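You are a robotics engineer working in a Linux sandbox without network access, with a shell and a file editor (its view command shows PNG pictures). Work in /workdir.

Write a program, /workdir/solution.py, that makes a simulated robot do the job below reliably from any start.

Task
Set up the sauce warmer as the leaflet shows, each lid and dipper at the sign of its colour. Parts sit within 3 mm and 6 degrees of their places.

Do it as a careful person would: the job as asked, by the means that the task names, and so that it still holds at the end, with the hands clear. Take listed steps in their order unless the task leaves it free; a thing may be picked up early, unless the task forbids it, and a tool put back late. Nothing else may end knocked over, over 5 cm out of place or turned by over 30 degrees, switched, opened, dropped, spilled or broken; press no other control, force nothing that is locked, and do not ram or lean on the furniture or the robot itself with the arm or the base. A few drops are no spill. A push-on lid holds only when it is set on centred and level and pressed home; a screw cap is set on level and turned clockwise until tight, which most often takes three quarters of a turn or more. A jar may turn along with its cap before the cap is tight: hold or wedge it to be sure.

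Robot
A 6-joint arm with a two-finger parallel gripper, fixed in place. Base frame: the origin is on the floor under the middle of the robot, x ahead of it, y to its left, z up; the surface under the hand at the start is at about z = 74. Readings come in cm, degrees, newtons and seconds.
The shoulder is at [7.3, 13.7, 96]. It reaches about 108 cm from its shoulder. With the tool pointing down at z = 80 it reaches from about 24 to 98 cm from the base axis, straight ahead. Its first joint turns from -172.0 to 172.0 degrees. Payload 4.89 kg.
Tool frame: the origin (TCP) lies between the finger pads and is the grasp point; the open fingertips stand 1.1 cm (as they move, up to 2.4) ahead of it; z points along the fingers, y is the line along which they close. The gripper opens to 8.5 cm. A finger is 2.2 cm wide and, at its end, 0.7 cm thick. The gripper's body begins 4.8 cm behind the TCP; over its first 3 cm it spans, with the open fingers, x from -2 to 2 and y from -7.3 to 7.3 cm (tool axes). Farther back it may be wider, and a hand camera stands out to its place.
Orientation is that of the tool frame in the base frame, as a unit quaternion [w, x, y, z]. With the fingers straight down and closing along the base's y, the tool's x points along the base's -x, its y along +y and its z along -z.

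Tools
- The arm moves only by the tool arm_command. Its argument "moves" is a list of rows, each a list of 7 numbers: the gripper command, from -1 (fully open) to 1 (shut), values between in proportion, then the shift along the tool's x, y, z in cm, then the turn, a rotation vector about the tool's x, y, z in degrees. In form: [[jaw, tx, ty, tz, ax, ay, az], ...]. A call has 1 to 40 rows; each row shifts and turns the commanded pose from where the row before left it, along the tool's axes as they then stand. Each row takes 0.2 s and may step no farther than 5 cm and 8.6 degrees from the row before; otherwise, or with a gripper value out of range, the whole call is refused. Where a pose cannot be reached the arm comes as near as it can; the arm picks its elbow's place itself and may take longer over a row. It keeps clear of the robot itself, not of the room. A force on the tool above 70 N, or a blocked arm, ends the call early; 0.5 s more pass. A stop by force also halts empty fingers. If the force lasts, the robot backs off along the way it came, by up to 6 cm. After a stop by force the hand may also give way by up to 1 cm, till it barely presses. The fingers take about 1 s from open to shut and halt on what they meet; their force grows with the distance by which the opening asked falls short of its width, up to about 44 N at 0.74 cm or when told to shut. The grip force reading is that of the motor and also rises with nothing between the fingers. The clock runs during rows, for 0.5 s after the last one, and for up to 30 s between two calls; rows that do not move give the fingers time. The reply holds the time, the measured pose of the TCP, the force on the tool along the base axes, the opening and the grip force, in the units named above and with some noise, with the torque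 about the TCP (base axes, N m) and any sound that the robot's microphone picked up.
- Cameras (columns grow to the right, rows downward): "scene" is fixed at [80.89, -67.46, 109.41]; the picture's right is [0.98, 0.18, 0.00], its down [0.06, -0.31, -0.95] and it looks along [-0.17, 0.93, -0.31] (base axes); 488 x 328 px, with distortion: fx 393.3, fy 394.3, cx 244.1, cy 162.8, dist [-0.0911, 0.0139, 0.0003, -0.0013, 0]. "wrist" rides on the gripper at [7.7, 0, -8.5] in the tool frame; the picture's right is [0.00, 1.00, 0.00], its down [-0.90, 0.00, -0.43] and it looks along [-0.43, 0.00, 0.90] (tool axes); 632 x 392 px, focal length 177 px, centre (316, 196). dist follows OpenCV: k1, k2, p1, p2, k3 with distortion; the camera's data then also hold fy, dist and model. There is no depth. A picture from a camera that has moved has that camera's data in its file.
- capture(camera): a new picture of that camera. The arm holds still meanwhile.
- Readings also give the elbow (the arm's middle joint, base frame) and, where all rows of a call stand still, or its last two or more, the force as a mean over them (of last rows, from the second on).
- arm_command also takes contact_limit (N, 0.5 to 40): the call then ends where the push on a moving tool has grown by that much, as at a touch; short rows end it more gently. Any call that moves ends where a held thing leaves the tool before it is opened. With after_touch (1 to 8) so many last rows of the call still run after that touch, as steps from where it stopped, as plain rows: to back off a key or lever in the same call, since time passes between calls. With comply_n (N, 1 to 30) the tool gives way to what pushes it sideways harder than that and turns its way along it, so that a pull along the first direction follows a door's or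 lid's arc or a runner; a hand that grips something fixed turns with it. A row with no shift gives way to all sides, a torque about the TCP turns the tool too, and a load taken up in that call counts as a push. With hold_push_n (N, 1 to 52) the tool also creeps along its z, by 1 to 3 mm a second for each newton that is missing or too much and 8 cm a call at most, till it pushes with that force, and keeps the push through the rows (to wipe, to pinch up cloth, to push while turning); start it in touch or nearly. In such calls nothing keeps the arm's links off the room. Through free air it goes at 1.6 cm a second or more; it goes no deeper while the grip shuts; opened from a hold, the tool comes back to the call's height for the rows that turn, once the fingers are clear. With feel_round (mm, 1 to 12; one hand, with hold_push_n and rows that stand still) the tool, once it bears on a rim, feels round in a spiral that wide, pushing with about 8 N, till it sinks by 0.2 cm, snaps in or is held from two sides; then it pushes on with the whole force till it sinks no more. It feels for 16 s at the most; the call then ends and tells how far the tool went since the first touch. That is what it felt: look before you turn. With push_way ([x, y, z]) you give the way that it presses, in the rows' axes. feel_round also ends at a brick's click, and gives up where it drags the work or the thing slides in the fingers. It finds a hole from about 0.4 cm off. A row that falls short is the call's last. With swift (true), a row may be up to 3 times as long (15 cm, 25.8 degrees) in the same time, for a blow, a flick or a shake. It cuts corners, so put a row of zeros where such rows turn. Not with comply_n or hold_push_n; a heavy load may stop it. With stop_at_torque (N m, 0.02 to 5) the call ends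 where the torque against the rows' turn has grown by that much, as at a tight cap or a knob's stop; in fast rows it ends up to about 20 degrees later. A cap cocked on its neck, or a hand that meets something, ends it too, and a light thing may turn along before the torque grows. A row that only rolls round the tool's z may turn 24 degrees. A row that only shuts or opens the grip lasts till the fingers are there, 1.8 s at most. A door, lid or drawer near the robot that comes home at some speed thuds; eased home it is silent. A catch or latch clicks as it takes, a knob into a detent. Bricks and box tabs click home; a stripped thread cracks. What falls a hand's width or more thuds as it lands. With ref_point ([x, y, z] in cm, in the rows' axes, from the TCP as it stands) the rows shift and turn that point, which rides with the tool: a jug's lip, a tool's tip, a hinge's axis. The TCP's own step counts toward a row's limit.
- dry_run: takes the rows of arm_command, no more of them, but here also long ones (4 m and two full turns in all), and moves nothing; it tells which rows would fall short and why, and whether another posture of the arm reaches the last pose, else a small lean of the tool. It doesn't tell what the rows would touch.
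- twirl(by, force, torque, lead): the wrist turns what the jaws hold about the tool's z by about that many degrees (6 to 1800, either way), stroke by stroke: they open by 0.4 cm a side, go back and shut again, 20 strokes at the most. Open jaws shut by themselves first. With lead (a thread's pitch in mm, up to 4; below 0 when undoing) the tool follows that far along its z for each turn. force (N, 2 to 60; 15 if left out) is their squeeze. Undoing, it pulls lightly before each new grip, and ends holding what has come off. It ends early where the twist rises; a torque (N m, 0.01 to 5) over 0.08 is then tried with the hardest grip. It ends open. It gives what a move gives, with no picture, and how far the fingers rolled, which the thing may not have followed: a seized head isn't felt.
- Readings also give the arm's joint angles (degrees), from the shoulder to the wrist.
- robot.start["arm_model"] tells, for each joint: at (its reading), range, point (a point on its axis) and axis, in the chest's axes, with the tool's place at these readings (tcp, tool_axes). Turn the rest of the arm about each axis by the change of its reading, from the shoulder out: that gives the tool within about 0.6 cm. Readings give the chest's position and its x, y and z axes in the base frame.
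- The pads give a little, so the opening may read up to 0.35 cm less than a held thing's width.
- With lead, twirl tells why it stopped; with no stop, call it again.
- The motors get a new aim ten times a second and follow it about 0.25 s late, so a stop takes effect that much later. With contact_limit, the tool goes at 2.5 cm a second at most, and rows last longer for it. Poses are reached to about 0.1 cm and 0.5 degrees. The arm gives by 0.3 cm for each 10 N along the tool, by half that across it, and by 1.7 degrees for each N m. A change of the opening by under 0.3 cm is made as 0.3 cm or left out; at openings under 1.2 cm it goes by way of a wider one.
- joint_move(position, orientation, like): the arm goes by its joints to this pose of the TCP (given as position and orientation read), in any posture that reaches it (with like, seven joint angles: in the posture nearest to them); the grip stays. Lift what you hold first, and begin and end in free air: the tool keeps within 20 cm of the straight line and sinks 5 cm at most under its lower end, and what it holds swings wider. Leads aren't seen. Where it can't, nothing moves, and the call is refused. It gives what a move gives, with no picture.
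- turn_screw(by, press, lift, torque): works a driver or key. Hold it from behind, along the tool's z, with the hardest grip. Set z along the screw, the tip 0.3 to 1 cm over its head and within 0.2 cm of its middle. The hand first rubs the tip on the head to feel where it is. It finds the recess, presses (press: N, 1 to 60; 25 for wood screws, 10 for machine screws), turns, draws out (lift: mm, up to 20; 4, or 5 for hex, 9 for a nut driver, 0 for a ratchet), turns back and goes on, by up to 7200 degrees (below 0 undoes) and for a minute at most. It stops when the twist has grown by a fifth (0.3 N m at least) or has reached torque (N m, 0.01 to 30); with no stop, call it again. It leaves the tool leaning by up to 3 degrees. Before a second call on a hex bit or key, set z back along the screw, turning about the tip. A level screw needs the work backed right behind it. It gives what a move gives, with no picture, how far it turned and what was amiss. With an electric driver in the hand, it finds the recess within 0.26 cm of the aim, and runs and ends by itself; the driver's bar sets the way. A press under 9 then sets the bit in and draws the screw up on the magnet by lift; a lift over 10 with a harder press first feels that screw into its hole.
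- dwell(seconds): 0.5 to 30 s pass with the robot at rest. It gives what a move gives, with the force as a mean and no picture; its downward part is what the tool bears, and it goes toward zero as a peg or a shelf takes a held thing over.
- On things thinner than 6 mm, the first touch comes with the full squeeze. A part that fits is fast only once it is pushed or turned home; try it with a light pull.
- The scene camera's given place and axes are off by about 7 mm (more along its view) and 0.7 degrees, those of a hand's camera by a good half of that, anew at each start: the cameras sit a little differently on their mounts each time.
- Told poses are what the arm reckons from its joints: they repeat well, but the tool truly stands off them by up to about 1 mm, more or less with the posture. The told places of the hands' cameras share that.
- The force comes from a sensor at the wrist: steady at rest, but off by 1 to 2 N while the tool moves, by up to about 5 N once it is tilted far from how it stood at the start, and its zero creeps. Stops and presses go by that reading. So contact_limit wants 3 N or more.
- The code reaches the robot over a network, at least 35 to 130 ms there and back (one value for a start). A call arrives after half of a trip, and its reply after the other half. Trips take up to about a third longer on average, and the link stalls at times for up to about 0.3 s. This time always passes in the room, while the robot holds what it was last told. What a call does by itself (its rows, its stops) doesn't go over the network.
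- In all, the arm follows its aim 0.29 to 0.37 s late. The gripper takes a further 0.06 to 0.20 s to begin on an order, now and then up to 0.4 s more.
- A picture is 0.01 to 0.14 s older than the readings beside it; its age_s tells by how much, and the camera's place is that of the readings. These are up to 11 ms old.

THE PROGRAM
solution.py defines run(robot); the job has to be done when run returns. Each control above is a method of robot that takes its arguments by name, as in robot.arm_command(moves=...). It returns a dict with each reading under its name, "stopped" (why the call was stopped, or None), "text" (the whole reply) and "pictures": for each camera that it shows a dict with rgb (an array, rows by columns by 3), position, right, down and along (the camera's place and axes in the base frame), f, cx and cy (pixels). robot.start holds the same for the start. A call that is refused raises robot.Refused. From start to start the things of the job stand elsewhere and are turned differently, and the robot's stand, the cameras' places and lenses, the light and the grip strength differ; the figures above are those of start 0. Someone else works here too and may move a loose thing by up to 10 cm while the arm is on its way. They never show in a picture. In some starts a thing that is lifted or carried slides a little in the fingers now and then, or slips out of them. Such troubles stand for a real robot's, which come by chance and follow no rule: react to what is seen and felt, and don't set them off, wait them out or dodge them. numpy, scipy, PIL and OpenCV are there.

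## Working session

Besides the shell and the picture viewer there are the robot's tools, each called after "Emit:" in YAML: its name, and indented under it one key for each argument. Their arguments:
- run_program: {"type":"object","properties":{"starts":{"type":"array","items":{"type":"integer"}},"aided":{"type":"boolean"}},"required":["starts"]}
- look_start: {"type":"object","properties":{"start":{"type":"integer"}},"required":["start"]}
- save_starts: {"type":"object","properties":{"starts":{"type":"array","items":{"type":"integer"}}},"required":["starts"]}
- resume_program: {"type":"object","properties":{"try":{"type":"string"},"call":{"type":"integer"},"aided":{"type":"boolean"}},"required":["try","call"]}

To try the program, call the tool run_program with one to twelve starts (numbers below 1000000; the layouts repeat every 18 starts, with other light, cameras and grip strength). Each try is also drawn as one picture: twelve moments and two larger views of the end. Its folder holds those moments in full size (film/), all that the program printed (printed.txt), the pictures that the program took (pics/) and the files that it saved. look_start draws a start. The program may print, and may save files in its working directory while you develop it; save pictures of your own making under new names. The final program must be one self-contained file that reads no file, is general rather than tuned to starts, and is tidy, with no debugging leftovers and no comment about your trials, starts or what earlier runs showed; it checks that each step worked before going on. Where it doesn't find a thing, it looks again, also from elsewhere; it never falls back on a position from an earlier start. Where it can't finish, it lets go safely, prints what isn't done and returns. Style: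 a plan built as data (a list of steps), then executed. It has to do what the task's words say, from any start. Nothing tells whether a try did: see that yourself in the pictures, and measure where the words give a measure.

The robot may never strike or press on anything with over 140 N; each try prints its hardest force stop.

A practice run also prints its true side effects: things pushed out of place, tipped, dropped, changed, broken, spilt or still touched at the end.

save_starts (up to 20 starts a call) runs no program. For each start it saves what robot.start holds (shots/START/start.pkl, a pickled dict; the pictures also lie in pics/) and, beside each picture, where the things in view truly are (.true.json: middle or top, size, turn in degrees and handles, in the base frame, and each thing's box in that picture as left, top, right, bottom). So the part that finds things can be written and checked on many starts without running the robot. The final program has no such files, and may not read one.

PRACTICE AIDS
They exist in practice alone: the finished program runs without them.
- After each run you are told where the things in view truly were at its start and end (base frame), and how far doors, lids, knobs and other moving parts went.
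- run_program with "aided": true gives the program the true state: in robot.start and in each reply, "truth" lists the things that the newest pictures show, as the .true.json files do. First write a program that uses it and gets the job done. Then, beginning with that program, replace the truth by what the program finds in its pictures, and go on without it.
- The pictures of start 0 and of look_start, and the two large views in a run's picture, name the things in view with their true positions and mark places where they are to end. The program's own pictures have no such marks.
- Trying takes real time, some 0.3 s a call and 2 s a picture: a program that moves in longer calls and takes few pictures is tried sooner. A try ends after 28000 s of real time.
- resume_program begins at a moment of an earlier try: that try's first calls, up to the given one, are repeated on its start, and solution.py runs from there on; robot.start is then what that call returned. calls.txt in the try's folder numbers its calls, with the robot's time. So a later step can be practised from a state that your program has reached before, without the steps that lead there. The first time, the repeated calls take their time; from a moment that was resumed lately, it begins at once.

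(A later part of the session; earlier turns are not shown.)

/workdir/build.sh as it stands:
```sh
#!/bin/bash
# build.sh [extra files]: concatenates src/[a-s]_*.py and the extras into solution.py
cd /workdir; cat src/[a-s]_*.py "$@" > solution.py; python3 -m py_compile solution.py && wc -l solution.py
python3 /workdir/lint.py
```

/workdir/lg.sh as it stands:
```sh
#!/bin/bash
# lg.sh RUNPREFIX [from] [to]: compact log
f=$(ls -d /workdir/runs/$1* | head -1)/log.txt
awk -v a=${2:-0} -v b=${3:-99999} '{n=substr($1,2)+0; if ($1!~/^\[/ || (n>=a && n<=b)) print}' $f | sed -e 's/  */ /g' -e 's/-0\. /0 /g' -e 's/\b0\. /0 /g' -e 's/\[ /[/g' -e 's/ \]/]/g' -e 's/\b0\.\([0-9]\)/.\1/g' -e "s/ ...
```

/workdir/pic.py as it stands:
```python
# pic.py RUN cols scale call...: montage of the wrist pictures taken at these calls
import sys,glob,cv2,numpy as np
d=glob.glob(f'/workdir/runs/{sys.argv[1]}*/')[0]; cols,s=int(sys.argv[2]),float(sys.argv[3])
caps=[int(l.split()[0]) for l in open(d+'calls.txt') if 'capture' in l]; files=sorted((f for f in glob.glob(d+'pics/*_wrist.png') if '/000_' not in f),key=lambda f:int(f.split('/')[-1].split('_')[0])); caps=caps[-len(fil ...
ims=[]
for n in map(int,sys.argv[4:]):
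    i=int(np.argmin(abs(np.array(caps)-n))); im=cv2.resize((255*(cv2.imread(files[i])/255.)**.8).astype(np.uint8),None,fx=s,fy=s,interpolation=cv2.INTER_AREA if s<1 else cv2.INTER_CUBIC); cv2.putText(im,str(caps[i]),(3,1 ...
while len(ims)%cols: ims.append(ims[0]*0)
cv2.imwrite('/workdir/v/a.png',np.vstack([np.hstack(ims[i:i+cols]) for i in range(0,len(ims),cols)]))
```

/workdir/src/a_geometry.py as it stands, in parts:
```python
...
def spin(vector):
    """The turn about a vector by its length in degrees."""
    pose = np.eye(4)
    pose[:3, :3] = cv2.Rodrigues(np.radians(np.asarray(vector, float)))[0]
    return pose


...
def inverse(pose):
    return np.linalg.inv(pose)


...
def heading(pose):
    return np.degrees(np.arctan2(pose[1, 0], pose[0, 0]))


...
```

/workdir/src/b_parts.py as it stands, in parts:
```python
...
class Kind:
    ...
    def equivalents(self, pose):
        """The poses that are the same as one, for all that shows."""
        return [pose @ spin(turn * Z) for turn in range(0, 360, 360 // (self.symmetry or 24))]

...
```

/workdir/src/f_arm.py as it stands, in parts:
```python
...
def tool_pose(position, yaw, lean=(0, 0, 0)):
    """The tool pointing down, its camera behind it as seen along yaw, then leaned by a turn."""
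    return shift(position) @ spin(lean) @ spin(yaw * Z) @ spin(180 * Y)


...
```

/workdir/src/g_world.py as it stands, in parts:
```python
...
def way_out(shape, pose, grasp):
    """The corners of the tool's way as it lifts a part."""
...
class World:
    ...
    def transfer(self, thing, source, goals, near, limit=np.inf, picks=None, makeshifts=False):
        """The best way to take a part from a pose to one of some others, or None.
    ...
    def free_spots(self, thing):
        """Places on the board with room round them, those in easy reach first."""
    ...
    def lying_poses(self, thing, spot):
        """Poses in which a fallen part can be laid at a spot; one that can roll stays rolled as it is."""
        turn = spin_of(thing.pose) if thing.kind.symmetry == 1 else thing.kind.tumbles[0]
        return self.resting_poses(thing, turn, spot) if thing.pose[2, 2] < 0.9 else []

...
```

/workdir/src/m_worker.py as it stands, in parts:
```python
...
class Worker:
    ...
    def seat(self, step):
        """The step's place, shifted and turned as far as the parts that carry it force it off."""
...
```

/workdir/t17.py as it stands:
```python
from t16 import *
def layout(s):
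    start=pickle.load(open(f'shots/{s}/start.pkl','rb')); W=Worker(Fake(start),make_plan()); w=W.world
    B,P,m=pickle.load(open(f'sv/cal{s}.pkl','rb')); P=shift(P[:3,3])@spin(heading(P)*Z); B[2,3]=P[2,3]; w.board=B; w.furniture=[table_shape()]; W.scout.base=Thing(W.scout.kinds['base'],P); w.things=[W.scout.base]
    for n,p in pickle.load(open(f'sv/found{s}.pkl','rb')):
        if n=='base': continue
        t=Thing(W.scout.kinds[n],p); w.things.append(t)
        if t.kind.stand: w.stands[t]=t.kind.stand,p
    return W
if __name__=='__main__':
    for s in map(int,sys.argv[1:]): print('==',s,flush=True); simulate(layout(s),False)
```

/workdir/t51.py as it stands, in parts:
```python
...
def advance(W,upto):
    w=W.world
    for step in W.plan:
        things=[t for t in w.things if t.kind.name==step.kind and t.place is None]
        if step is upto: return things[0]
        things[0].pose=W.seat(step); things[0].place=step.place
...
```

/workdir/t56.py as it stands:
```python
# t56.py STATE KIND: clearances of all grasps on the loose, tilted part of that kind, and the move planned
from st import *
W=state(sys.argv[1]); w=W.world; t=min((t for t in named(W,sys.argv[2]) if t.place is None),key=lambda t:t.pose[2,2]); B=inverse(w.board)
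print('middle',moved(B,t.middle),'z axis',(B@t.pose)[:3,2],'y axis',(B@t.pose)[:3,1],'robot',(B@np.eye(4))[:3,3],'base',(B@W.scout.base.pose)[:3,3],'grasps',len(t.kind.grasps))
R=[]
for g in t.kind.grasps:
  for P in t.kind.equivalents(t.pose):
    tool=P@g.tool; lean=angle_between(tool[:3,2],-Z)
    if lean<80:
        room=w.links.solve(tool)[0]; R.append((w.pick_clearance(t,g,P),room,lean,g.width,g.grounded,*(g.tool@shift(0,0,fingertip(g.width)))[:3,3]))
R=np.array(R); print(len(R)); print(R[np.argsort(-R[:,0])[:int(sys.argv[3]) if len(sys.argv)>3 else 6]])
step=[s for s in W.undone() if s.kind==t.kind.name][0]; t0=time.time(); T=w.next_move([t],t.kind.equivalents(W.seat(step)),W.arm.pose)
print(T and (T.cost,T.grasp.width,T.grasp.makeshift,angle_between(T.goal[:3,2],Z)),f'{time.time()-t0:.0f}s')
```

```bash
cd /workdir; cat > t58.py <<'EOF'
# lying places for a part at its step, over the layouts
from t51 import *
for s in range(18):
    W=layout(s); step=[x for x in W.plan if sys.argv[1] in x.kind][0]; t=advance(W,step); w=W.world; B=inverse(w.board); goals=t.kind.equivalents(W.seat(step)); near=tool_pose(t.middle+25*Z,heading(w.board)+90); out=[]
    t.pose=t.pose@spin(t.kind.tumbles[0])
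    for spot in w.free_spots(t):
        rests=w.lying_poses(t,spot); out.append(f"{(B@spot)[:2,3].round().astype(int)} {len(rests)}/{sum(bool(w.transfer(t,r,goals,near)) for r in rests[::2])}")
    print(s,out,flush=True)
EOF
timeout 550 python3 t58.py panel
```

```text
0 ['[-12 -12] 4/1', '[  9 -12] 0/0', '[-36  -8] 0/0', '[ 36 -10] 0/0']
1 ['[  9 -10] 16/1', '[ -3 -10] 16/1', '[-36  12] 1/0', '[33  0] 0/0']
2 ['[-12 -10] 18/6', '[  9 -12] 8/4', '[-36   0] 0/0', '[-36 -12] 0/0']
3 ['[  9 -10] 16/7', '[ -3 -10] 16/6', '[-15  -8] 0/0', '[-36   8] 0/0']
4 ['[  9 -10] 16/7', '[ -3 -10] 16/5', '[-15  -8] 0/0', '[-36   8] 0/0']
5 ['[  9 -10] 16/6', '[ -3 -10] 16/5', '[-36   6] 0/0', '[-15  -8] 0/0']
6 ['[  9 -10] 16/7', '[ -3 -10] 16/4', '[-36   8] 0/0', '[-39  -6] 0/0']
7 ['[  9 -10] 16/6', '[ -3 -10] 16/4', '[-36  10] 0/0', '[39 -8] 0/0']
8 ['[  9 -10] 16/4', '[ -3 -10] 16/4', '[36 -2] 0/0', '[36 10] 1/0']
9 ['[  9 -10] 16/7', '[ -3 -10] 16/6', '[-15  -8] 0/0', '[-36 -10] 0/0']
10 ['[  9 -10] 16/1', '[ -3 -10] 16/1', '[39 -6] 0/0', '[-36   8] 0/0']
11 ['[  9 -10] 16/6', '[ -3 -10] 16/4', '[-36  12] 0/0', '[-15  -8] 0/0']
12 ['[  9 -10] 16/7', '[ -3 -10] 16/6', '[-15  -8] 0/0', '[-36  -6] 0/0']
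13 ['[  9 -10] 16/7', '[ -3 -10] 16/5', '[-36   6] 0/0', '[-15  -8] 0/0']
14 ['[  0 -10] 18/9', '[-12 -10] 18/8', '[12 -8] 7/3', '[-36   6] 0/0']
15 ['[  9 -10] 16/6', '[ -3 -10] 16/5', '[-36   6] 0/0', '[-15  -8] 0/0']
16 ['[  9 -10] 16/8', '[ -3 -10] 16/4', '[-15  -8] 0/0', '[33  6] 0/0']
17 ['[-39  -4] 9/1', '[-12 -10] 18/6', '[  3 -12] 8/2', '[-36  10] 1/0']
```

```bash
cd /workdir; echo '{"p":{"panel":0.5,"pot":1,"lid":1,"dipper":1,"sign":1},"n":1,"skip":["candle"],"seed":3,"at":[0.1,1.0]}' > inject.txt; ./build.sh src/x_debug.py
```

```text
2287 solution.py
long lines: []
```

Emit:
run_program:
  starts: [7,12]
  aided: true

```text
start 7: the program ran to its end; ended at 3371 s after 1228 calls; force stops 0; side effects: none; picture: runs/042_start7/film.png
truly, at the start (base frame, cm): warmer base middle [56.3, 14.3, 77.0], turned -46.0 degrees; warming candle middle [34.0, 9.6, 76.1], turned 17.0 degrees; sauce pot middle [14.2, 30.5, 77.6], turned -70.0 degrees; yellow knob lid middle [81.9, -17.7, 76.6], turned 86.0 degrees; yellow dipper middle [83.3, -3.8, 82.0], turned -91.0 degrees; yellow dhal sign middle [62.7, -19.8, 77.2], turned -46.0 degrees; warming candle middle [38.4, -0.5, 76.1], turned -129.0 degrees; sauce pot middle [21.7, 40.8, 77.6], turned 22.0 degrees; green knob lid middle [94.0, -8.1, 76.3], turned -61.0 degrees; green dipper middle [68.6, -9.0, 82.0], turned -79.0 degrees; green chutney sign middle [66.7, -16.0, 77.2], turned -46.0 degrees; warming candle middle [49.1, -7.5, 76.1], turned 70.0 degrees; sauce pot middle [29.3, 51.8, 77.2], turned 163.0 degrees; red knob lid middle [69.0, -32.6, 76.6], turned -140.0 degrees; red dipper middle [74.1, -3.8, 82.0], turned -136.0 degrees; red sambal sign middle [56.5,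 -13.3, 77.2], turned -46.0 degrees
truly, at the end (base frame, cm): warmer base middle [56.3, 14.3, 77.0], turned -46.0 degrees; warming candle middle [34.0, 9.6, 76.1], turned 17.0 degrees; sauce pot middle [14.2, 30.5, 77.6], turned -70.0 degrees; yellow knob lid middle [81.9, -17.7, 76.6], turned 86.0 degrees; yellow dipper middle [54.8, 25.2, 83.8], turned -44.0 degrees; yellow dhal sign middle [61.9, -19.0, 77.9], turned -46.0 degrees; warming candle middle [38.4, -0.5, 76.1], turned -129.0 degrees; sauce pot middle [49.3, 19.8, 84.0], turned -42.0 degrees; green knob lid middle [94.0, -8.1, 76.3], turned -61.0 degrees; green dipper middle [62.2, 28.7, 75.9], turned 27.0 degrees; green chutney sign middle [50.9, 8.7, 79.6], turned -46.0 degrees; warming candle middle [49.1, -7.5, 76.1], turned 70.0 degrees; sauce pot middle [39.9, 36.1, 77.6], turned 134.0 degrees; red knob lid middle [69.0, -32.6, 76.6], turned -140.0 degrees; red dipper middle [65.4, 9.6, 83.6], turned -46.0 degrees; red sambal sign middle [66.5, -7.2, 76.3], turned 44.0 degrees
right panel: the arm was stopped on its way: test drop
left pot: the arm was stopped on its way: test drop
left pot: the pot is not to be seen any more
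middle pot: the arm was stopped on its way: test drop
middle pot: the pot is not to be seen any more
right pot: the arm was stopped on its way: test drop
right pot: the pot is not to be seen any more
yellow dipper: the arm was stopped on its way: test drop
yellow dipper: the pot is not to be seen any more
green dipper: the arm was stopped on its way: test drop
green dipper: the pot is not to be seen any more
red dipper: the arm was stopped on its way: test drop
red dipper: the red dipper is not to be seen any more
yellow sign: the arm was stopped on its way: test drop
yellow sign: the pot is not to be seen any more
green sign: the arm was stopped on its way: test drop
green sign: the pot is not to be seen any more
red sign: the arm was stopped on its way: test drop
red sign: the pot is not to be seen any more
the warmer is set up

start 12: the program crashed; ended at 71 s after 51 calls; force stops 0; side effects: none; picture: runs/042_start12/film.png
truly, at the start (base frame, cm): warmer base middle [57.3, 34.9, 77.0], turned -44.0 degrees; warming candle middle [33.5, 23.5, 75.7], turned -166.0 degrees; sauce pot middle [15.9, 48.5, 77.6], turned 70.0 degrees; yellow knob lid middle [80.5, 3.2, 76.6], turned -44.0 degrees; yellow dipper middle [81.2, 22.7, 82.0], turned 58.0 degrees; yellow dhal sign middle [64.8, 1.1, 77.2], turned -44.0 degrees; warming candle middle [36.8, 33.2, 76.1], turned 112.0 degrees; sauce pot middle [24.9, 57.3, 77.6], turned -44.0 degrees; green knob lid middle [90.4, 9.1, 76.6], turned -49.0 degrees; green dipper middle [72.9, 9.4, 82.0], turned -44.0 degrees; green chutney sign middle [68.6, 5.0, 77.2], turned -44.0 degrees; warming candle middle [50.3, 9.4, 76.1], turned 43.0 degrees; sauce pot middle [33.0, 67.3, 77.6], turned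 62.0 degrees; red knob lid middle [71.4, -7.9, 76.6], turned -99.0 degrees; red dipper middle [77.9, 14.6, 82.0], turned -44.0 degrees; red sambal sign middle [58.3, 7.4, 77.2], turned -44.0 degrees
truly, at the end (base frame, cm): warmer base middle [57.3, 34.9, 77.0], turned -44.0 degrees; warming candle middle [33.5, 23.5, 75.7], turned -166.0 degrees; sauce pot middle [15.9, 48.5, 77.6], turned 70.0 degrees; yellow knob lid middle [80.5, 3.2, 76.6], turned -44.0 degrees; yellow dipper middle [81.2, 22.7, 82.0], turned 58.0 degrees; yellow dhal sign middle [64.8, 1.1, 77.2], turned -44.0 degrees; warming candle middle [36.8, 33.2, 76.1], turned 112.0 degrees; sauce pot middle [24.9, 57.3, 77.6], turned -44.0 degrees; green knob lid middle [90.4, 9.1, 76.6], turned -49.0 degrees; green dipper middle [72.9, 9.4, 82.0], turned -44.0 degrees; green chutney sign middle [68.6, 5.0, 77.2], turned -44.0 degrees; warming candle middle [50.3, 9.4, 76.1], turned 43.0 degrees; sauce pot middle [33.0, 67.3, 77.6], turned 62.0 degrees; red knob lid middle [71.4, -7.9, 76.6], turned -99.0 degrees; red dipper middle [77.9, 14.6, 82.0], turned -44.0 degrees; red sambal sign middle [58.3, 7.4, 77.2], turned -44.0 degrees
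ls/robot_link.py", line 74, in <module>
  File "solution.py", line 2283, in run
    try: _run(_Robot(robot, pickle.load(open('/workdir/' + _RES, 'rb'))['start'] if _RES else robot.start))
         ~~~~^^^^^^^^^^^^^^^^^^^^^^^^^^^^^^^^^^^^^^^^^^^^^^^^^^^^^^^^^^^^^^^^^^^^^^^^^^^^^^^^^^^^^^^^^^^^^^
  File "solution.py", line 2121, in run
    worker.scout.find_all(collections.Counter(step.kind for step in plan))
    ~~~~~~~~~~~~~~~~~~~~~^^^^^^^^^^^^^^^^^^^^^^^^^^^^^^^^^^^^^^^^^^^^^^^^^
  File "solution.py", line 2162, in <lambda>
    f = getattr(cls, name); setattr(cls, name, lambda s, *a, **k: g(f, s, *a, **k))
                                                                  ~^^^^^^^^^^^^^^^
  File "solution.py", line 2239, in _
    r = f(s, w); LOG('board', s.world.board[:3, 3], round(heading(s.world.board), 1), 'mount', s.arm.mount.pose[:3, 3], spin_of(s.arm.mount.pose), 'base', s.base.pose[:3, 3], spin_of(spin(-heading(s.base.pose) * Z) @ s.base.pose)); return r
  File "solution.py", line 1688, in find_all
    views += self.find_base(views)[1::2]
             ~~~~~~~~~~~~~~^^^^^^^
  File "solution.py", line 1662, in find_base
    pose = calibrate(self.arm.mount, kind.shape, found[0].pose, near + views)
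  File "solution.py", line 929, in calibrate
    rows, offsets, points = edge_equations(view, pose, shape.middle, seen, reach)
                            ~~~~~~~~~~~~~~^^^^^^^^^^^^^^^^^^^^^^^^^^^^^^^^^^^^^^^
  File "solution.py", line 781, in edge_equations
    offset, clear, rate = view.measure(points, edges[1] @ pose[:3, :3].T, reach)
                          ~~~~~~~~~~~~^^^^^^^^^^^^^^^^^^^^^^^^^^^^^^^^^^^^^^^^^^
  File "solution.py", line 762, in measure
    before, middle, after = (sample(self.tones, lines + side * along[:, None])
    ^^^^^^^^^^^^^^^^^^^^^
  File "solution.py", line 762, in <genexpr>
    before, middle, after = (sample(self.tones, lines + side * along[:, None])
                             ~~~~~~^^^^^^^^^^^^^^^^^^^^^^^^^^^^^^^^^^^^^^^^^^^
  File "solution.py", line 644, in sample
    return cv2.remap(image, pixels.astype(np.float32), None, cv2.INTER_LINEAR,
           ~~~~~~~~~^^^^^^^^^^^^^^^^^^^^^^^^^^^^^^^^^^^^^^^^^^^^^^^^^^^^^^^^^^
                     borderMode=cv2.BORDER_REPLICATE)
                     ^^^^^^^^^^^^^^^^^^^^^^^^^^^^^^^^
cv2.error: OpenCV(4.12.0) /io/opencv/modules/imgproc/src/imgwarp.cpp:1703: error: (-215:Assertion failed) !_map1.empty() in function 'remap'
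```

```bash
cd /workdir; ./lg.sh 042_start12 | grep -v DRY | head -5 | cut -c1-160; cat runs/042_start12/calls.txt | awk '{print $1,$2,$3,$4}' | tail -22 | tr '\n' ';'; echo; ./lg.sh 042_start7 0 330 | grep -v "  hold\|refit\|DRY" | cut -c1-170
```

```text
[51] Traceback (most recent call last):
 File "solution.py", line 2283, in run
 try: _run(_Robot(robot, pickle.load(open('/workdir/' + _RES, 'rb'))['start'] if _RES else robot.start))
 ~~~~^^^^^^^^^^^^^^^^^^^^^^^^^^^^^^^^^^^^^^^^^^^^^^^^^^^^^^^^^^^^^^^^^^^^^^^^^^^^^^^^^^^^^^^^^^^^^^
 File "solution.py", line 2121, in run
30 37.6 s capture;31 37.7 s dry_run;32 40.6 s arm_command;33 40.7 s capture;34 46.7 s dry_run;35 49.6 s arm_command;36 49.7 s capture;37 49.8 s dry_run;38 53.5 s arm_command;39 53.6 s capture;40 53.7 s dry_run;41 57.4 s arm_command;42 57.5 s capture;43 57.6 s dry_run;44 63.3 s arm_command;45 63.4 s capture;46 63.5 s dry_run;47 67.2 s arm_command;48 67.2 s capture;49 67.3 s dry_run;50 70.8 s arm_command;51 70.9 s capture;
[51] search green lid 3 ['e0.43 c0.9 s2.9'] 1s
[51] search green sign 1 ['e0.46 c1.0 s1.5'] 0s
[51] search green dipper 2 ['e0.39 c1.0 s3.3'] 4s
[51] board [51.6 9.77 75.26] -46.2 mount [.01 .04 -.09] [.22 .22 -.22] base [56.28 14.26 75.26] [0 0 0.]
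[51] left panel: pick at [20.8 10.8 4.6] tilt 0 cost .3 w0.5 lean 0/0 clr 1.5/3.0 hid .0
[59] hold w0.48 e0.32 c1.0 s0.7 [.11 0 0] [0 .5 0] 
[62] hold w0.48 e0.30 c1.0 s0.7 [0 0 0.] [0 0 0.] 
[64] hold w0.48 e0.27 c1.0 s0.7 [0 0 0.] [0 0 -0.] 
[67] home False [-.01 -.06 1.82] stopped
[69] hold w0.48 e0.20 c1.0 s0.7 [0 0 0.] [0 0 0.] 
[71] hold w0.48 e0.24 c1.0 s0.7 [0 0 0.] [0 0 0.] 
[73] home False [-.01 .11 2.02] stopped
[74] CMD {'hold_push_n': 8, 'feel_round': 3} stopped in row 3: it sank and bears again, or is held from two sides| ['the tool went since the first touch: [-.06, -.12, -1.
[75] hold w0.48 e0.19 c1.0 s0.6 [0 0 0.] [0 0 -0.] 
[75] home True [.04 -.2 0] stopped
[78] SITS panel True [-.06 -.06 0] [.4 -.6 2.] 
[78] right panel: pick at [20.8 -2. 4.6] tilt 0 cost 1.0 w0.5 lean 15/15 clr 1.2/3.0 hid .0
[86] hold w0.48 e0.19 c1.0 s0.7 [.13 0 -.03] [0 1.1 0] 
[88] INJECT right panel [17.5 1.5 15.9]
[89] TROUBLE the arm was stopped on its way: test drop [17.5 1.5 15.8]
[103] search panel 3 ['e0.52 c1.0 s1.4'] 2s
[103] search panel 30 ['e0.52 c1.0 s1.4', 'e0.48 c1.0 s0.5', 'e0.47 c1.0 s0.3', 'e0.37 c1.0 s0.5'] 75s
[103] cands ['e0.53 c1.0 s1.4 [20.8 -1.9 4.6] t0', 'e0.52 c1.0 s1.4 [20.8 -1.9 4.6] t0', 'e0.52 c1.0 s1.4 [20.8 -1.9 4.6] t0']
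[112] search panel 3 ['e0.60 c1.0 s0.9'] 1s
[112] cands ['e0.60 c1.0 s0.9 [20.7 -2. 4.6] t0', 'e0.60 c1.0 s0.9 [20.7 -2. 4.6] t0']
[112] examine panel True e0.60 c1.0 s0.9 [-.05 -.07 0] [0 0 -.2] 
[112] found again panel [17.5 1.8 11.5] -> [20.7 -2. 4.6] tilt 0
[131] SITS panel True [0 -.03 -.07] [.2 -1. .2] 
[131] right panel: pick at [20.7 -2. 4.6] tilt 0 cost 1.4 w0.5 lean 15/15 clr 1.2/3.0 hid .0
[139] hold w0.48 e0.12 c1.0 s0.7 [.02 0 0] [0 .2 0] 
[142] hold w0.48 e0.16 c1.0 s0.7 [0 0 0.] [0 0 0.] 
[144] hold w0.48 e0.18 c1.0 s0.7 [0 0 0.] [0 0 0.] 
[145] home False [.04 .07 .93] stopped
[149] SLID w0.48 e0.22 c1.0 s0.7 [.22 0 -.18] [0 1.1 0] 
[153] SLID w0.48 e0.26 c1.0 s0.8 [.34 0 -.2] [0 .7 0] 
[157] home False [-.01 -.02 2.53] stopped
[158] CMD {'hold_push_n': 8, 'feel_round': 3} None | ['the tool went since the first touch: [.13, -.04, -.34]']
[161] SLID w0.48 e0.20 c1.0 s0.5 [-.77 0 -.05] [0 -4.7 0] 
[161] home False [.16 -.84 3.21] no stop
[163] hold w0.48 e0.13 c1.0 s0.5 [0 0 0.] [0 0 -0.] 
[165] hold w0.48 e0.20 c1.0 s0.5 [0 0 0.] [0 0 -0.] 
[170] home False [.06 .09 2.21] stopped
[171] CMD {'hold_push_n': 8, 'feel_round': 3} stopped in row 3: it sank and bears again, or is held from two sides| ['the tool went since the first touch: [-.01, -.04, -1
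[172] hold w0.48 e0.11 c1.0 s0.5 [0 0 0.] [0 0 0.] 
[172] home True [.04 .32 .25] stopped
[175] SITS panel True [0 .06 0] [-.3 0 .4] 
[175] top plate: pick at [-25.5 0 1.8] tilt 0 cost 3.0 w1.45 lean 43/43 clr .7/3.0 hid .3
[184] SLID w1.36 e0.81 c1.0 s0.2 [-.05 .02 .3] [.4 .5 .4] 
[187] SLID w1.36 e0.67 c1.0 s0.2 [.19 -.08 -.15] [-.8 -1.3 -.4] 
[189] hold w1.36 e0.64 c1.0 s0.2 [.07 -.04 0] [-.1 1. -.9] 
[194] home True [-.07 .01 -.04] stopped
[197] SITS plate True [.04 .08 -.05] [-.3 -.3 .1] 
[197] left pot: pick at [-43.1 -.1 2.7] tilt 0 cost .1 w8.3 lean 0/0 clr 1.7/2.0 hid .0
[205] hold w8.40 e0.66 c1.0 s0.5 [-.01 -.03 .01] [.3 .1 0] | true [-.09 .09 -.28] tilt 0
[207] INJECT left pot [-11.9 4.9 20.]
[208] TROUBLE the arm was stopped on its way: test drop [-11.9 4.9 20.]
[222] search pot 7 [] 3s
[222] search pot 10 ['e0.61 c1.0 s1.0', 'e0.34 c1.0 s0.7'] 18s
[222] cands ['e0.61 c1.0 s1.0 [-18.3 6.3 3.7] t71', 'e0.34 c1.0 s0.7 [-15.6 8.6 15.3] t70']
[231] search pot 7 [] 2s
[231] search pot 10 ['e0.60 c1.0 s1.0'] 13s
[231] cands ['e0.60 c1.0 s1.0 [-18.3 6.2 4.3] t70', 'e0.58 c1.0 s1.0 [-18.3 6.2 4.2] t69']
[231] examine pot True e0.60 c1.0 s1.0 [.16 .52 .12] [-1.2 -1.4 4.3] | true [-.04 .19 -.39] tilt 67
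[231] found again pot [-11.9 4.9 17.1] -> [-18.3 6.2 4.3] tilt 70
[250] SITS plate True [.02 .16 -.1] [.2 0 .1] 
[250] left pot: pick at [-18.3 6.2 4.3] tilt 70 cost 2.1 w8.3 lean 60/12 clr 1.5/1.2 hid .0
[260] SLID w8.19 e0.23 c1.0 s0.4 [-.52 -.17 .12] [1.9 -5.8 -.3] | true [.05 -.21 -.43] tilt 60
[265] SLID w8.19 e0.53 c1.0 s0.5 [-.83 .01 .15] [-.2 -7.4 0] | true [.08 -.01 -.27] tilt 6
[267] hold w8.19 e0.56 c1.0 s0.5 [0 0 0.] [0 0 -0.] | true [.11 -.05 -.22] tilt 1
[270] home True [-.01 -.09 1.17] stopped
[282] search pot 7 [] 1s
[282] search pot 10 ['e0.37 c1.0 s0.6', 'e0.37 c1.0 s0.9', 'e0.35 c1.0 s0.7'] 8s
[282] cands ['e0.37 c1.0 s0.9 [-8.1 4.7 14.8] t70', 'e0.37 c1.0 s0.6 [-10.7 4.8 7.5] t145', 'e0.35 c1.0 s0.7 [-15.9 9.7 14.] t72']
[282] examine pot False e0.29 c1.0 s1.5 [.01 -.04 0] [0 0 0.] | true [.07 -.15 .75] tilt 2 inbase [-8.96 -1.22 9.]
[282] SITS pot False [-.08 .1 0] [0 0 0.] | true [.07 -.15 .75] tilt 2 inbase [-8.96 -1.22 9.]
[294] search pot 7 [] 2s
[294] search pot 10 ['e0.37 c1.0 s0.8'] 11s
[294] cands ['e0.33 c1.0 s1.7 [-8.9 5.5 7.8] t4', 'e0.37 c1.0 s0.8 [-10.5 5.2 7.7] t149']
[303] search pot 7 [] 1s
[303] search pot 10 ['e0.39 c1.0 s0.7', 'e0.37 c1.0 s0.9'] 8s
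[303] cands ['e0.39 c1.0 s0.7 [-3.2 9.5 14.3] t72', 'e0.37 c1.0 s0.9 [-8. 4.7 14.9] t70']
[303] examine pot False e0.30 c1.0 s1.3 [-.02 .04 0] [0 0 -.4] | true [-.04 -.18 .91] tilt 2 inbase [-8.95 -1.29 9.]
[312] search pot 7 [] 1s
[312] search pot 10 ['e0.38 c1.0 s0.8', 'e0.38 c1.0 s0.6', 'e0.34 c1.0 s1.0'] 8s
[312] cands ['e0.38 c1.0 s0.6 [-9.4 1.8 7.6] t71', 'e0.34 c1.0 s1.0 [-7.5 4.6 14.5] t70', 'e0.34 c1.0 s0.7 [-10.8 4.9 7.6] t143']
[312] examine pot False e0.30 c1.0 s0.6 [.07 .01 .01] [0 .1 -.2] | true [1.53 .19 1.11] tilt 2 inbase [-8.95 -1.26 9.]
[324] search pot 7 [] 6s
[324] search pot 10 [] 24s
[324] cands []
```

```bash
cd /workdir; python3 pic.py 042_start12 3 0.5 30 33 36 39 42 45 48 51 20
```

```text
(no output)
```

View /workdir/v/a.png

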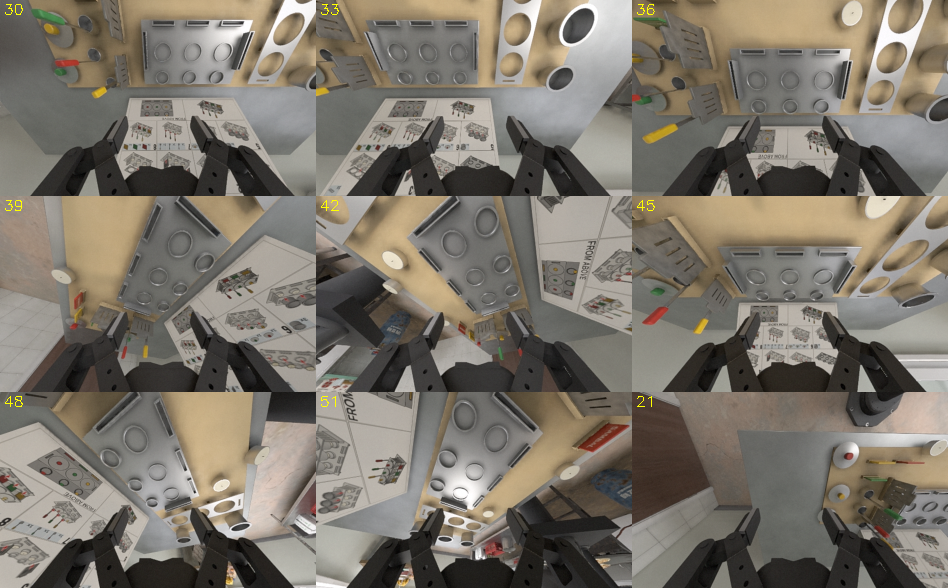

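```bash
cd /workdir; python3 pic.py 042_start7 2 0.8 265 267 273 276 279 282; sed -n '262,274p' runs/042_start7/calls.txt | cut -c1-150; grep -E "^\[(26[0-9]|27[0-9])\]" runs/042_start7/log.txt | cut -c1-200
```

```text
262 550.9 s arm_command
263 551.0 s capture
264 553.2 s arm_command
265 553.3 s capture
266 556.5 s arm_command
267 556.6 s capture
268 558.6 s arm_command
269 559.7 s arm_command
270 567.7 s arm_command
271 569.0 s arm_command
272 571.8 s arm_command
273 571.9 s capture
274 572.2 s dry_run
[260]   SLID w8.19 e0.23 c1.0 s0.4 [-0.52 -0.17  0.12] [ 1.9 -5.8 -0.3] | true [ 0.05 -0.21 -0.43] tilt 60
[265]   SLID w8.19 e0.53 c1.0 s0.5 [-0.83  0.01  0.15] [-0.2 -7.4 -0. ] | true [ 0.08 -0.01 -0.27] tilt 6
[265]   refit plate False e0.28 c1.0 s0.3 [0. 0. 0.] [0. 0. 0.]
[267]   hold w8.19 e0.56 c1.0 s0.5 [0. 0. 0.] [ 0. -0. -0.] | true [ 0.11 -0.05 -0.22] tilt 1
[267]   refit plate False e0.22 c1.0 s0.3 [-0.  0.  0.] [-0.  0.  0.]
[270]   home True [-0.01 -0.09  1.17] stopped
[273]   refit pot False e0.24 c1.0 s0.5 [-0. -0.  0.] [0. 0. 0.]
```

View /workdir/v/a.png

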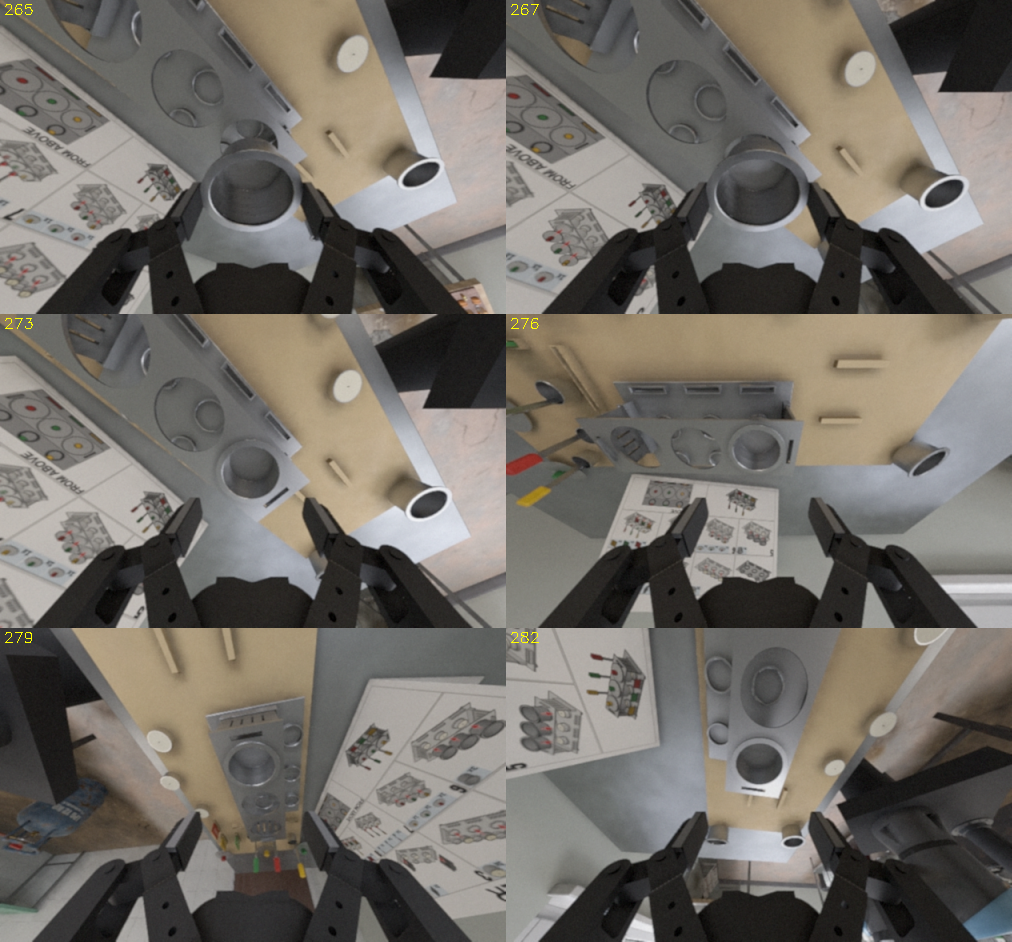

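```bash
cd /workdir
cat t48.py | head -30; ./lg.sh 042_start7 330 | grep -E "INJECT|found again|QUIT|examine (.* )?(dipper|sign|lid)|cands|SITS .*False|TROUBLE" | grep -v "examine pot" | awk '/cands/{c=$0; next} {if($0~/examine|found/ && c!=""){c=""}; print}' | cut -c1-170 | head -70
```

```text
import pickle,numpy as np,sys,itertools
np.set_printoptions(precision=2,suppress=True,linewidth=160)
D=pickle.load(open('sv/holdcache.pkl','rb'))
def choose(r,w,b,d,we=1):
    m=we*r[:,1]+w*(r[:,2]-b*r[:,3])/max(r[0,3],300)-d*r[:,4]; return m.argmax(),m
if __name__=='__main__':
  for kind in ('dipper','sign','lid'):
    S=[x for x in D if kind in x[2]]; print(kind,len(S),'still',np.sqrt(np.mean([x[4][0,0]**2 for x in S])).round(3),'oracle',np.sqrt(np.mean([x[4][:,0].min()**2 for x in S])).round(3))
    for d in (1,1.5):
      for w in (0,1,2,3,5):
        print(' d',d,'w',w,[ (np.sqrt(np.mean([x[4][choose(x[4],w,b,d)[0],0]**2 for x in S])).round(3).item(), sum(x[4][choose(x[4],w,b,d)[0],0]>x[4][0,0]+.15 for x in S).item()) for b in (.1,.2,.3,.4,.5)])
[345] QUIT left pot the pot is not to be seen any more
[355] INJECT middle pot [-23.3 9.1 17.8]
[356] TROUBLE the arm was stopped on its way: test drop [-23.3 9.1 17.8]
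[379] found again pot [-23. 9. 15.] -> [-27. 9.8 2.6] tilt 0
[407] SITS pot False [.06 -.09 0] [0 0 -.5] | true [-.1 -.3 .75] tilt 2 inbase [-8.96 -1.19 9.]
[443] QUIT middle pot the pot is not to be seen any more
[453] INJECT right pot [-23.7 9.4 17.5]
[454] TROUBLE the arm was stopped on its way: test drop [-23.7 9.4 17.5]
[477] found again pot [-23.7 9.4 14.6] -> [-27. 9.7 2.6] tilt 0
[505] SITS pot False [.06 -.09 0] [0 0 -.5] | true [-.08 -.29 .75] tilt 2 inbase [-8.96 -1.18 9.]
[589] QUIT right pot the pot is not to be seen any more
[599] INJECT yellow dipper [-9. 14.2 18.2]
[600] TROUBLE the arm was stopped on its way: test drop [-9. 14.2 18.3]
[623] examine yellow dipper True e0.52 c1.0 s1.3 [.01 .03 .14] [0 0 -.8] | true [-.15 .03 -.31] tilt 0
[623] found again yellow dipper [-9. 12.8 12.1] -> [-8.7 13. 8.9] tilt 0
[651] SITS pot False [.17 -.13 0] [0 0 -.8] | true [.1 -.43 .75] tilt 2 inbase [-8.96 -1.22 9.]
[693] QUIT yellow dipper the pot is not to be seen any more
[703] INJECT green dipper [-.1 14.3 20.8]
[704] TROUBLE the arm was stopped on its way: test drop [-.1 14.3 20.8]
[727] examine green dipper True e0.64 c1.0 s1.7 [-.02 -.07 0] [-.8 -.1 -.2] | true [-.09 .1 -.25] tilt 88
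[727] found again green dipper [0 13. 14.6] -> [-6.2 20.7 .9] tilt 90
[755] SITS pot False [.19 -.13 0] [0 0 -.7] | true [.06 -.36 .75] tilt 2 inbase [-8.89 -1.12 9.]
[818] QUIT green dipper the pot is not to be seen any more
[828] INJECT red dipper [9.1 14.5 20.8]
[829] TROUBLE the arm was stopped on its way: test drop [9.1 14.5 20.8]
[867] QUIT red dipper the red dipper is not to be seen any more
[877] INJECT yellow sign [25.7 -11.8 11.4]
[878] TROUBLE the arm was stopped on its way: test drop [25.7 -11.8 11.4]
[898] examine yellow sign True e0.58 c1.0 s1.2 [-.12 .04 .37] [1. 4.3 -.6] | true [-.1 .01 -.25] tilt 20
[898] found again yellow sign [25.7 -11.5 9.] -> [28. -12.5 2.8] tilt 19
[926] SITS pot False [.25 -.02 0] [0 0 -.7] | true [.2 -.39 .75] tilt 2 inbase [-8.82 -1.18 9.]
[989] QUIT yellow sign the pot is not to be seen any more
[999] INJECT green sign [.2 -1.4 9.6]
[1000] TROUBLE the arm was stopped on its way: test drop [.2 -1.4 9.6]
[1021] examine green sign True e0.63 c1.0 s1.5 [.19 .01 .16] [176.1 .9 -17.2] | true [-.04 .04 -.22] tilt 15
[1021] found again green sign [.2 -1.2 7.2] -> [.3 -1.3 4.6] tilt 16
[1049] SITS pot False [.31 -.03 0] [0 0 -.8] | true [.4 -.54 .75] tilt 2 inbase [-8.81 -1.25 9.]
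[1092] QUIT green sign the pot is not to be seen any more
[1102] INJECT red sign [9. -1.5 9.5]
[1103] TROUBLE the arm was stopped on its way: test drop [9. -1.5 9.5]
[1126] examine red sign True e0.67 c1.0 s1.8 [-.02 .72 -.13] [-4.7 -174.5 34.3] | true [.1 -.09 -.03] tilt 118
[1126] found again red sign [9. -1.3 7.1] -> [22.5 -.9 1.] tilt 115
[1154] SITS pot False [.42 -.04 0] [0 0 -.8] | true [.34 -.56 .75] tilt 2 inbase [-8.82 -1.21 9.]
[1207] QUIT red sign the pot is not to be seen any more
```

```bash
cd /workdir; ./lg.sh 042_start7 828 867 | cut -c1-170; python3 pic.py 042_start7 2 0.8 834 837 840 843
```

```text
[828] CMD {} None | ['heard: thud']
[828] INJECT red dipper [9.1 14.5 20.8]
[829] TROUBLE the arm was stopped on its way: test drop [9.1 14.5 20.8]
[843] search red dipper 20 [] 1s
[843] search red dipper 66 ['e0.37 c1.0 s0.5'] 76s
[843] cands []
[855] search red dipper 20 [] 13s
[855] search red dipper 66 [] 184s
[855] cands []
[867] search red dipper 20 [] 21s
[867] search red dipper 66 [] 248s
[867] cands []
[867] QUIT red dipper the red dipper is not to be seen any more
[867] yellow sign: pick at [28.8 -12.5 2.1] tilt 0 cost 2.9 w5.2 lean 12/12 clr 1.3/.6 hid .0
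```

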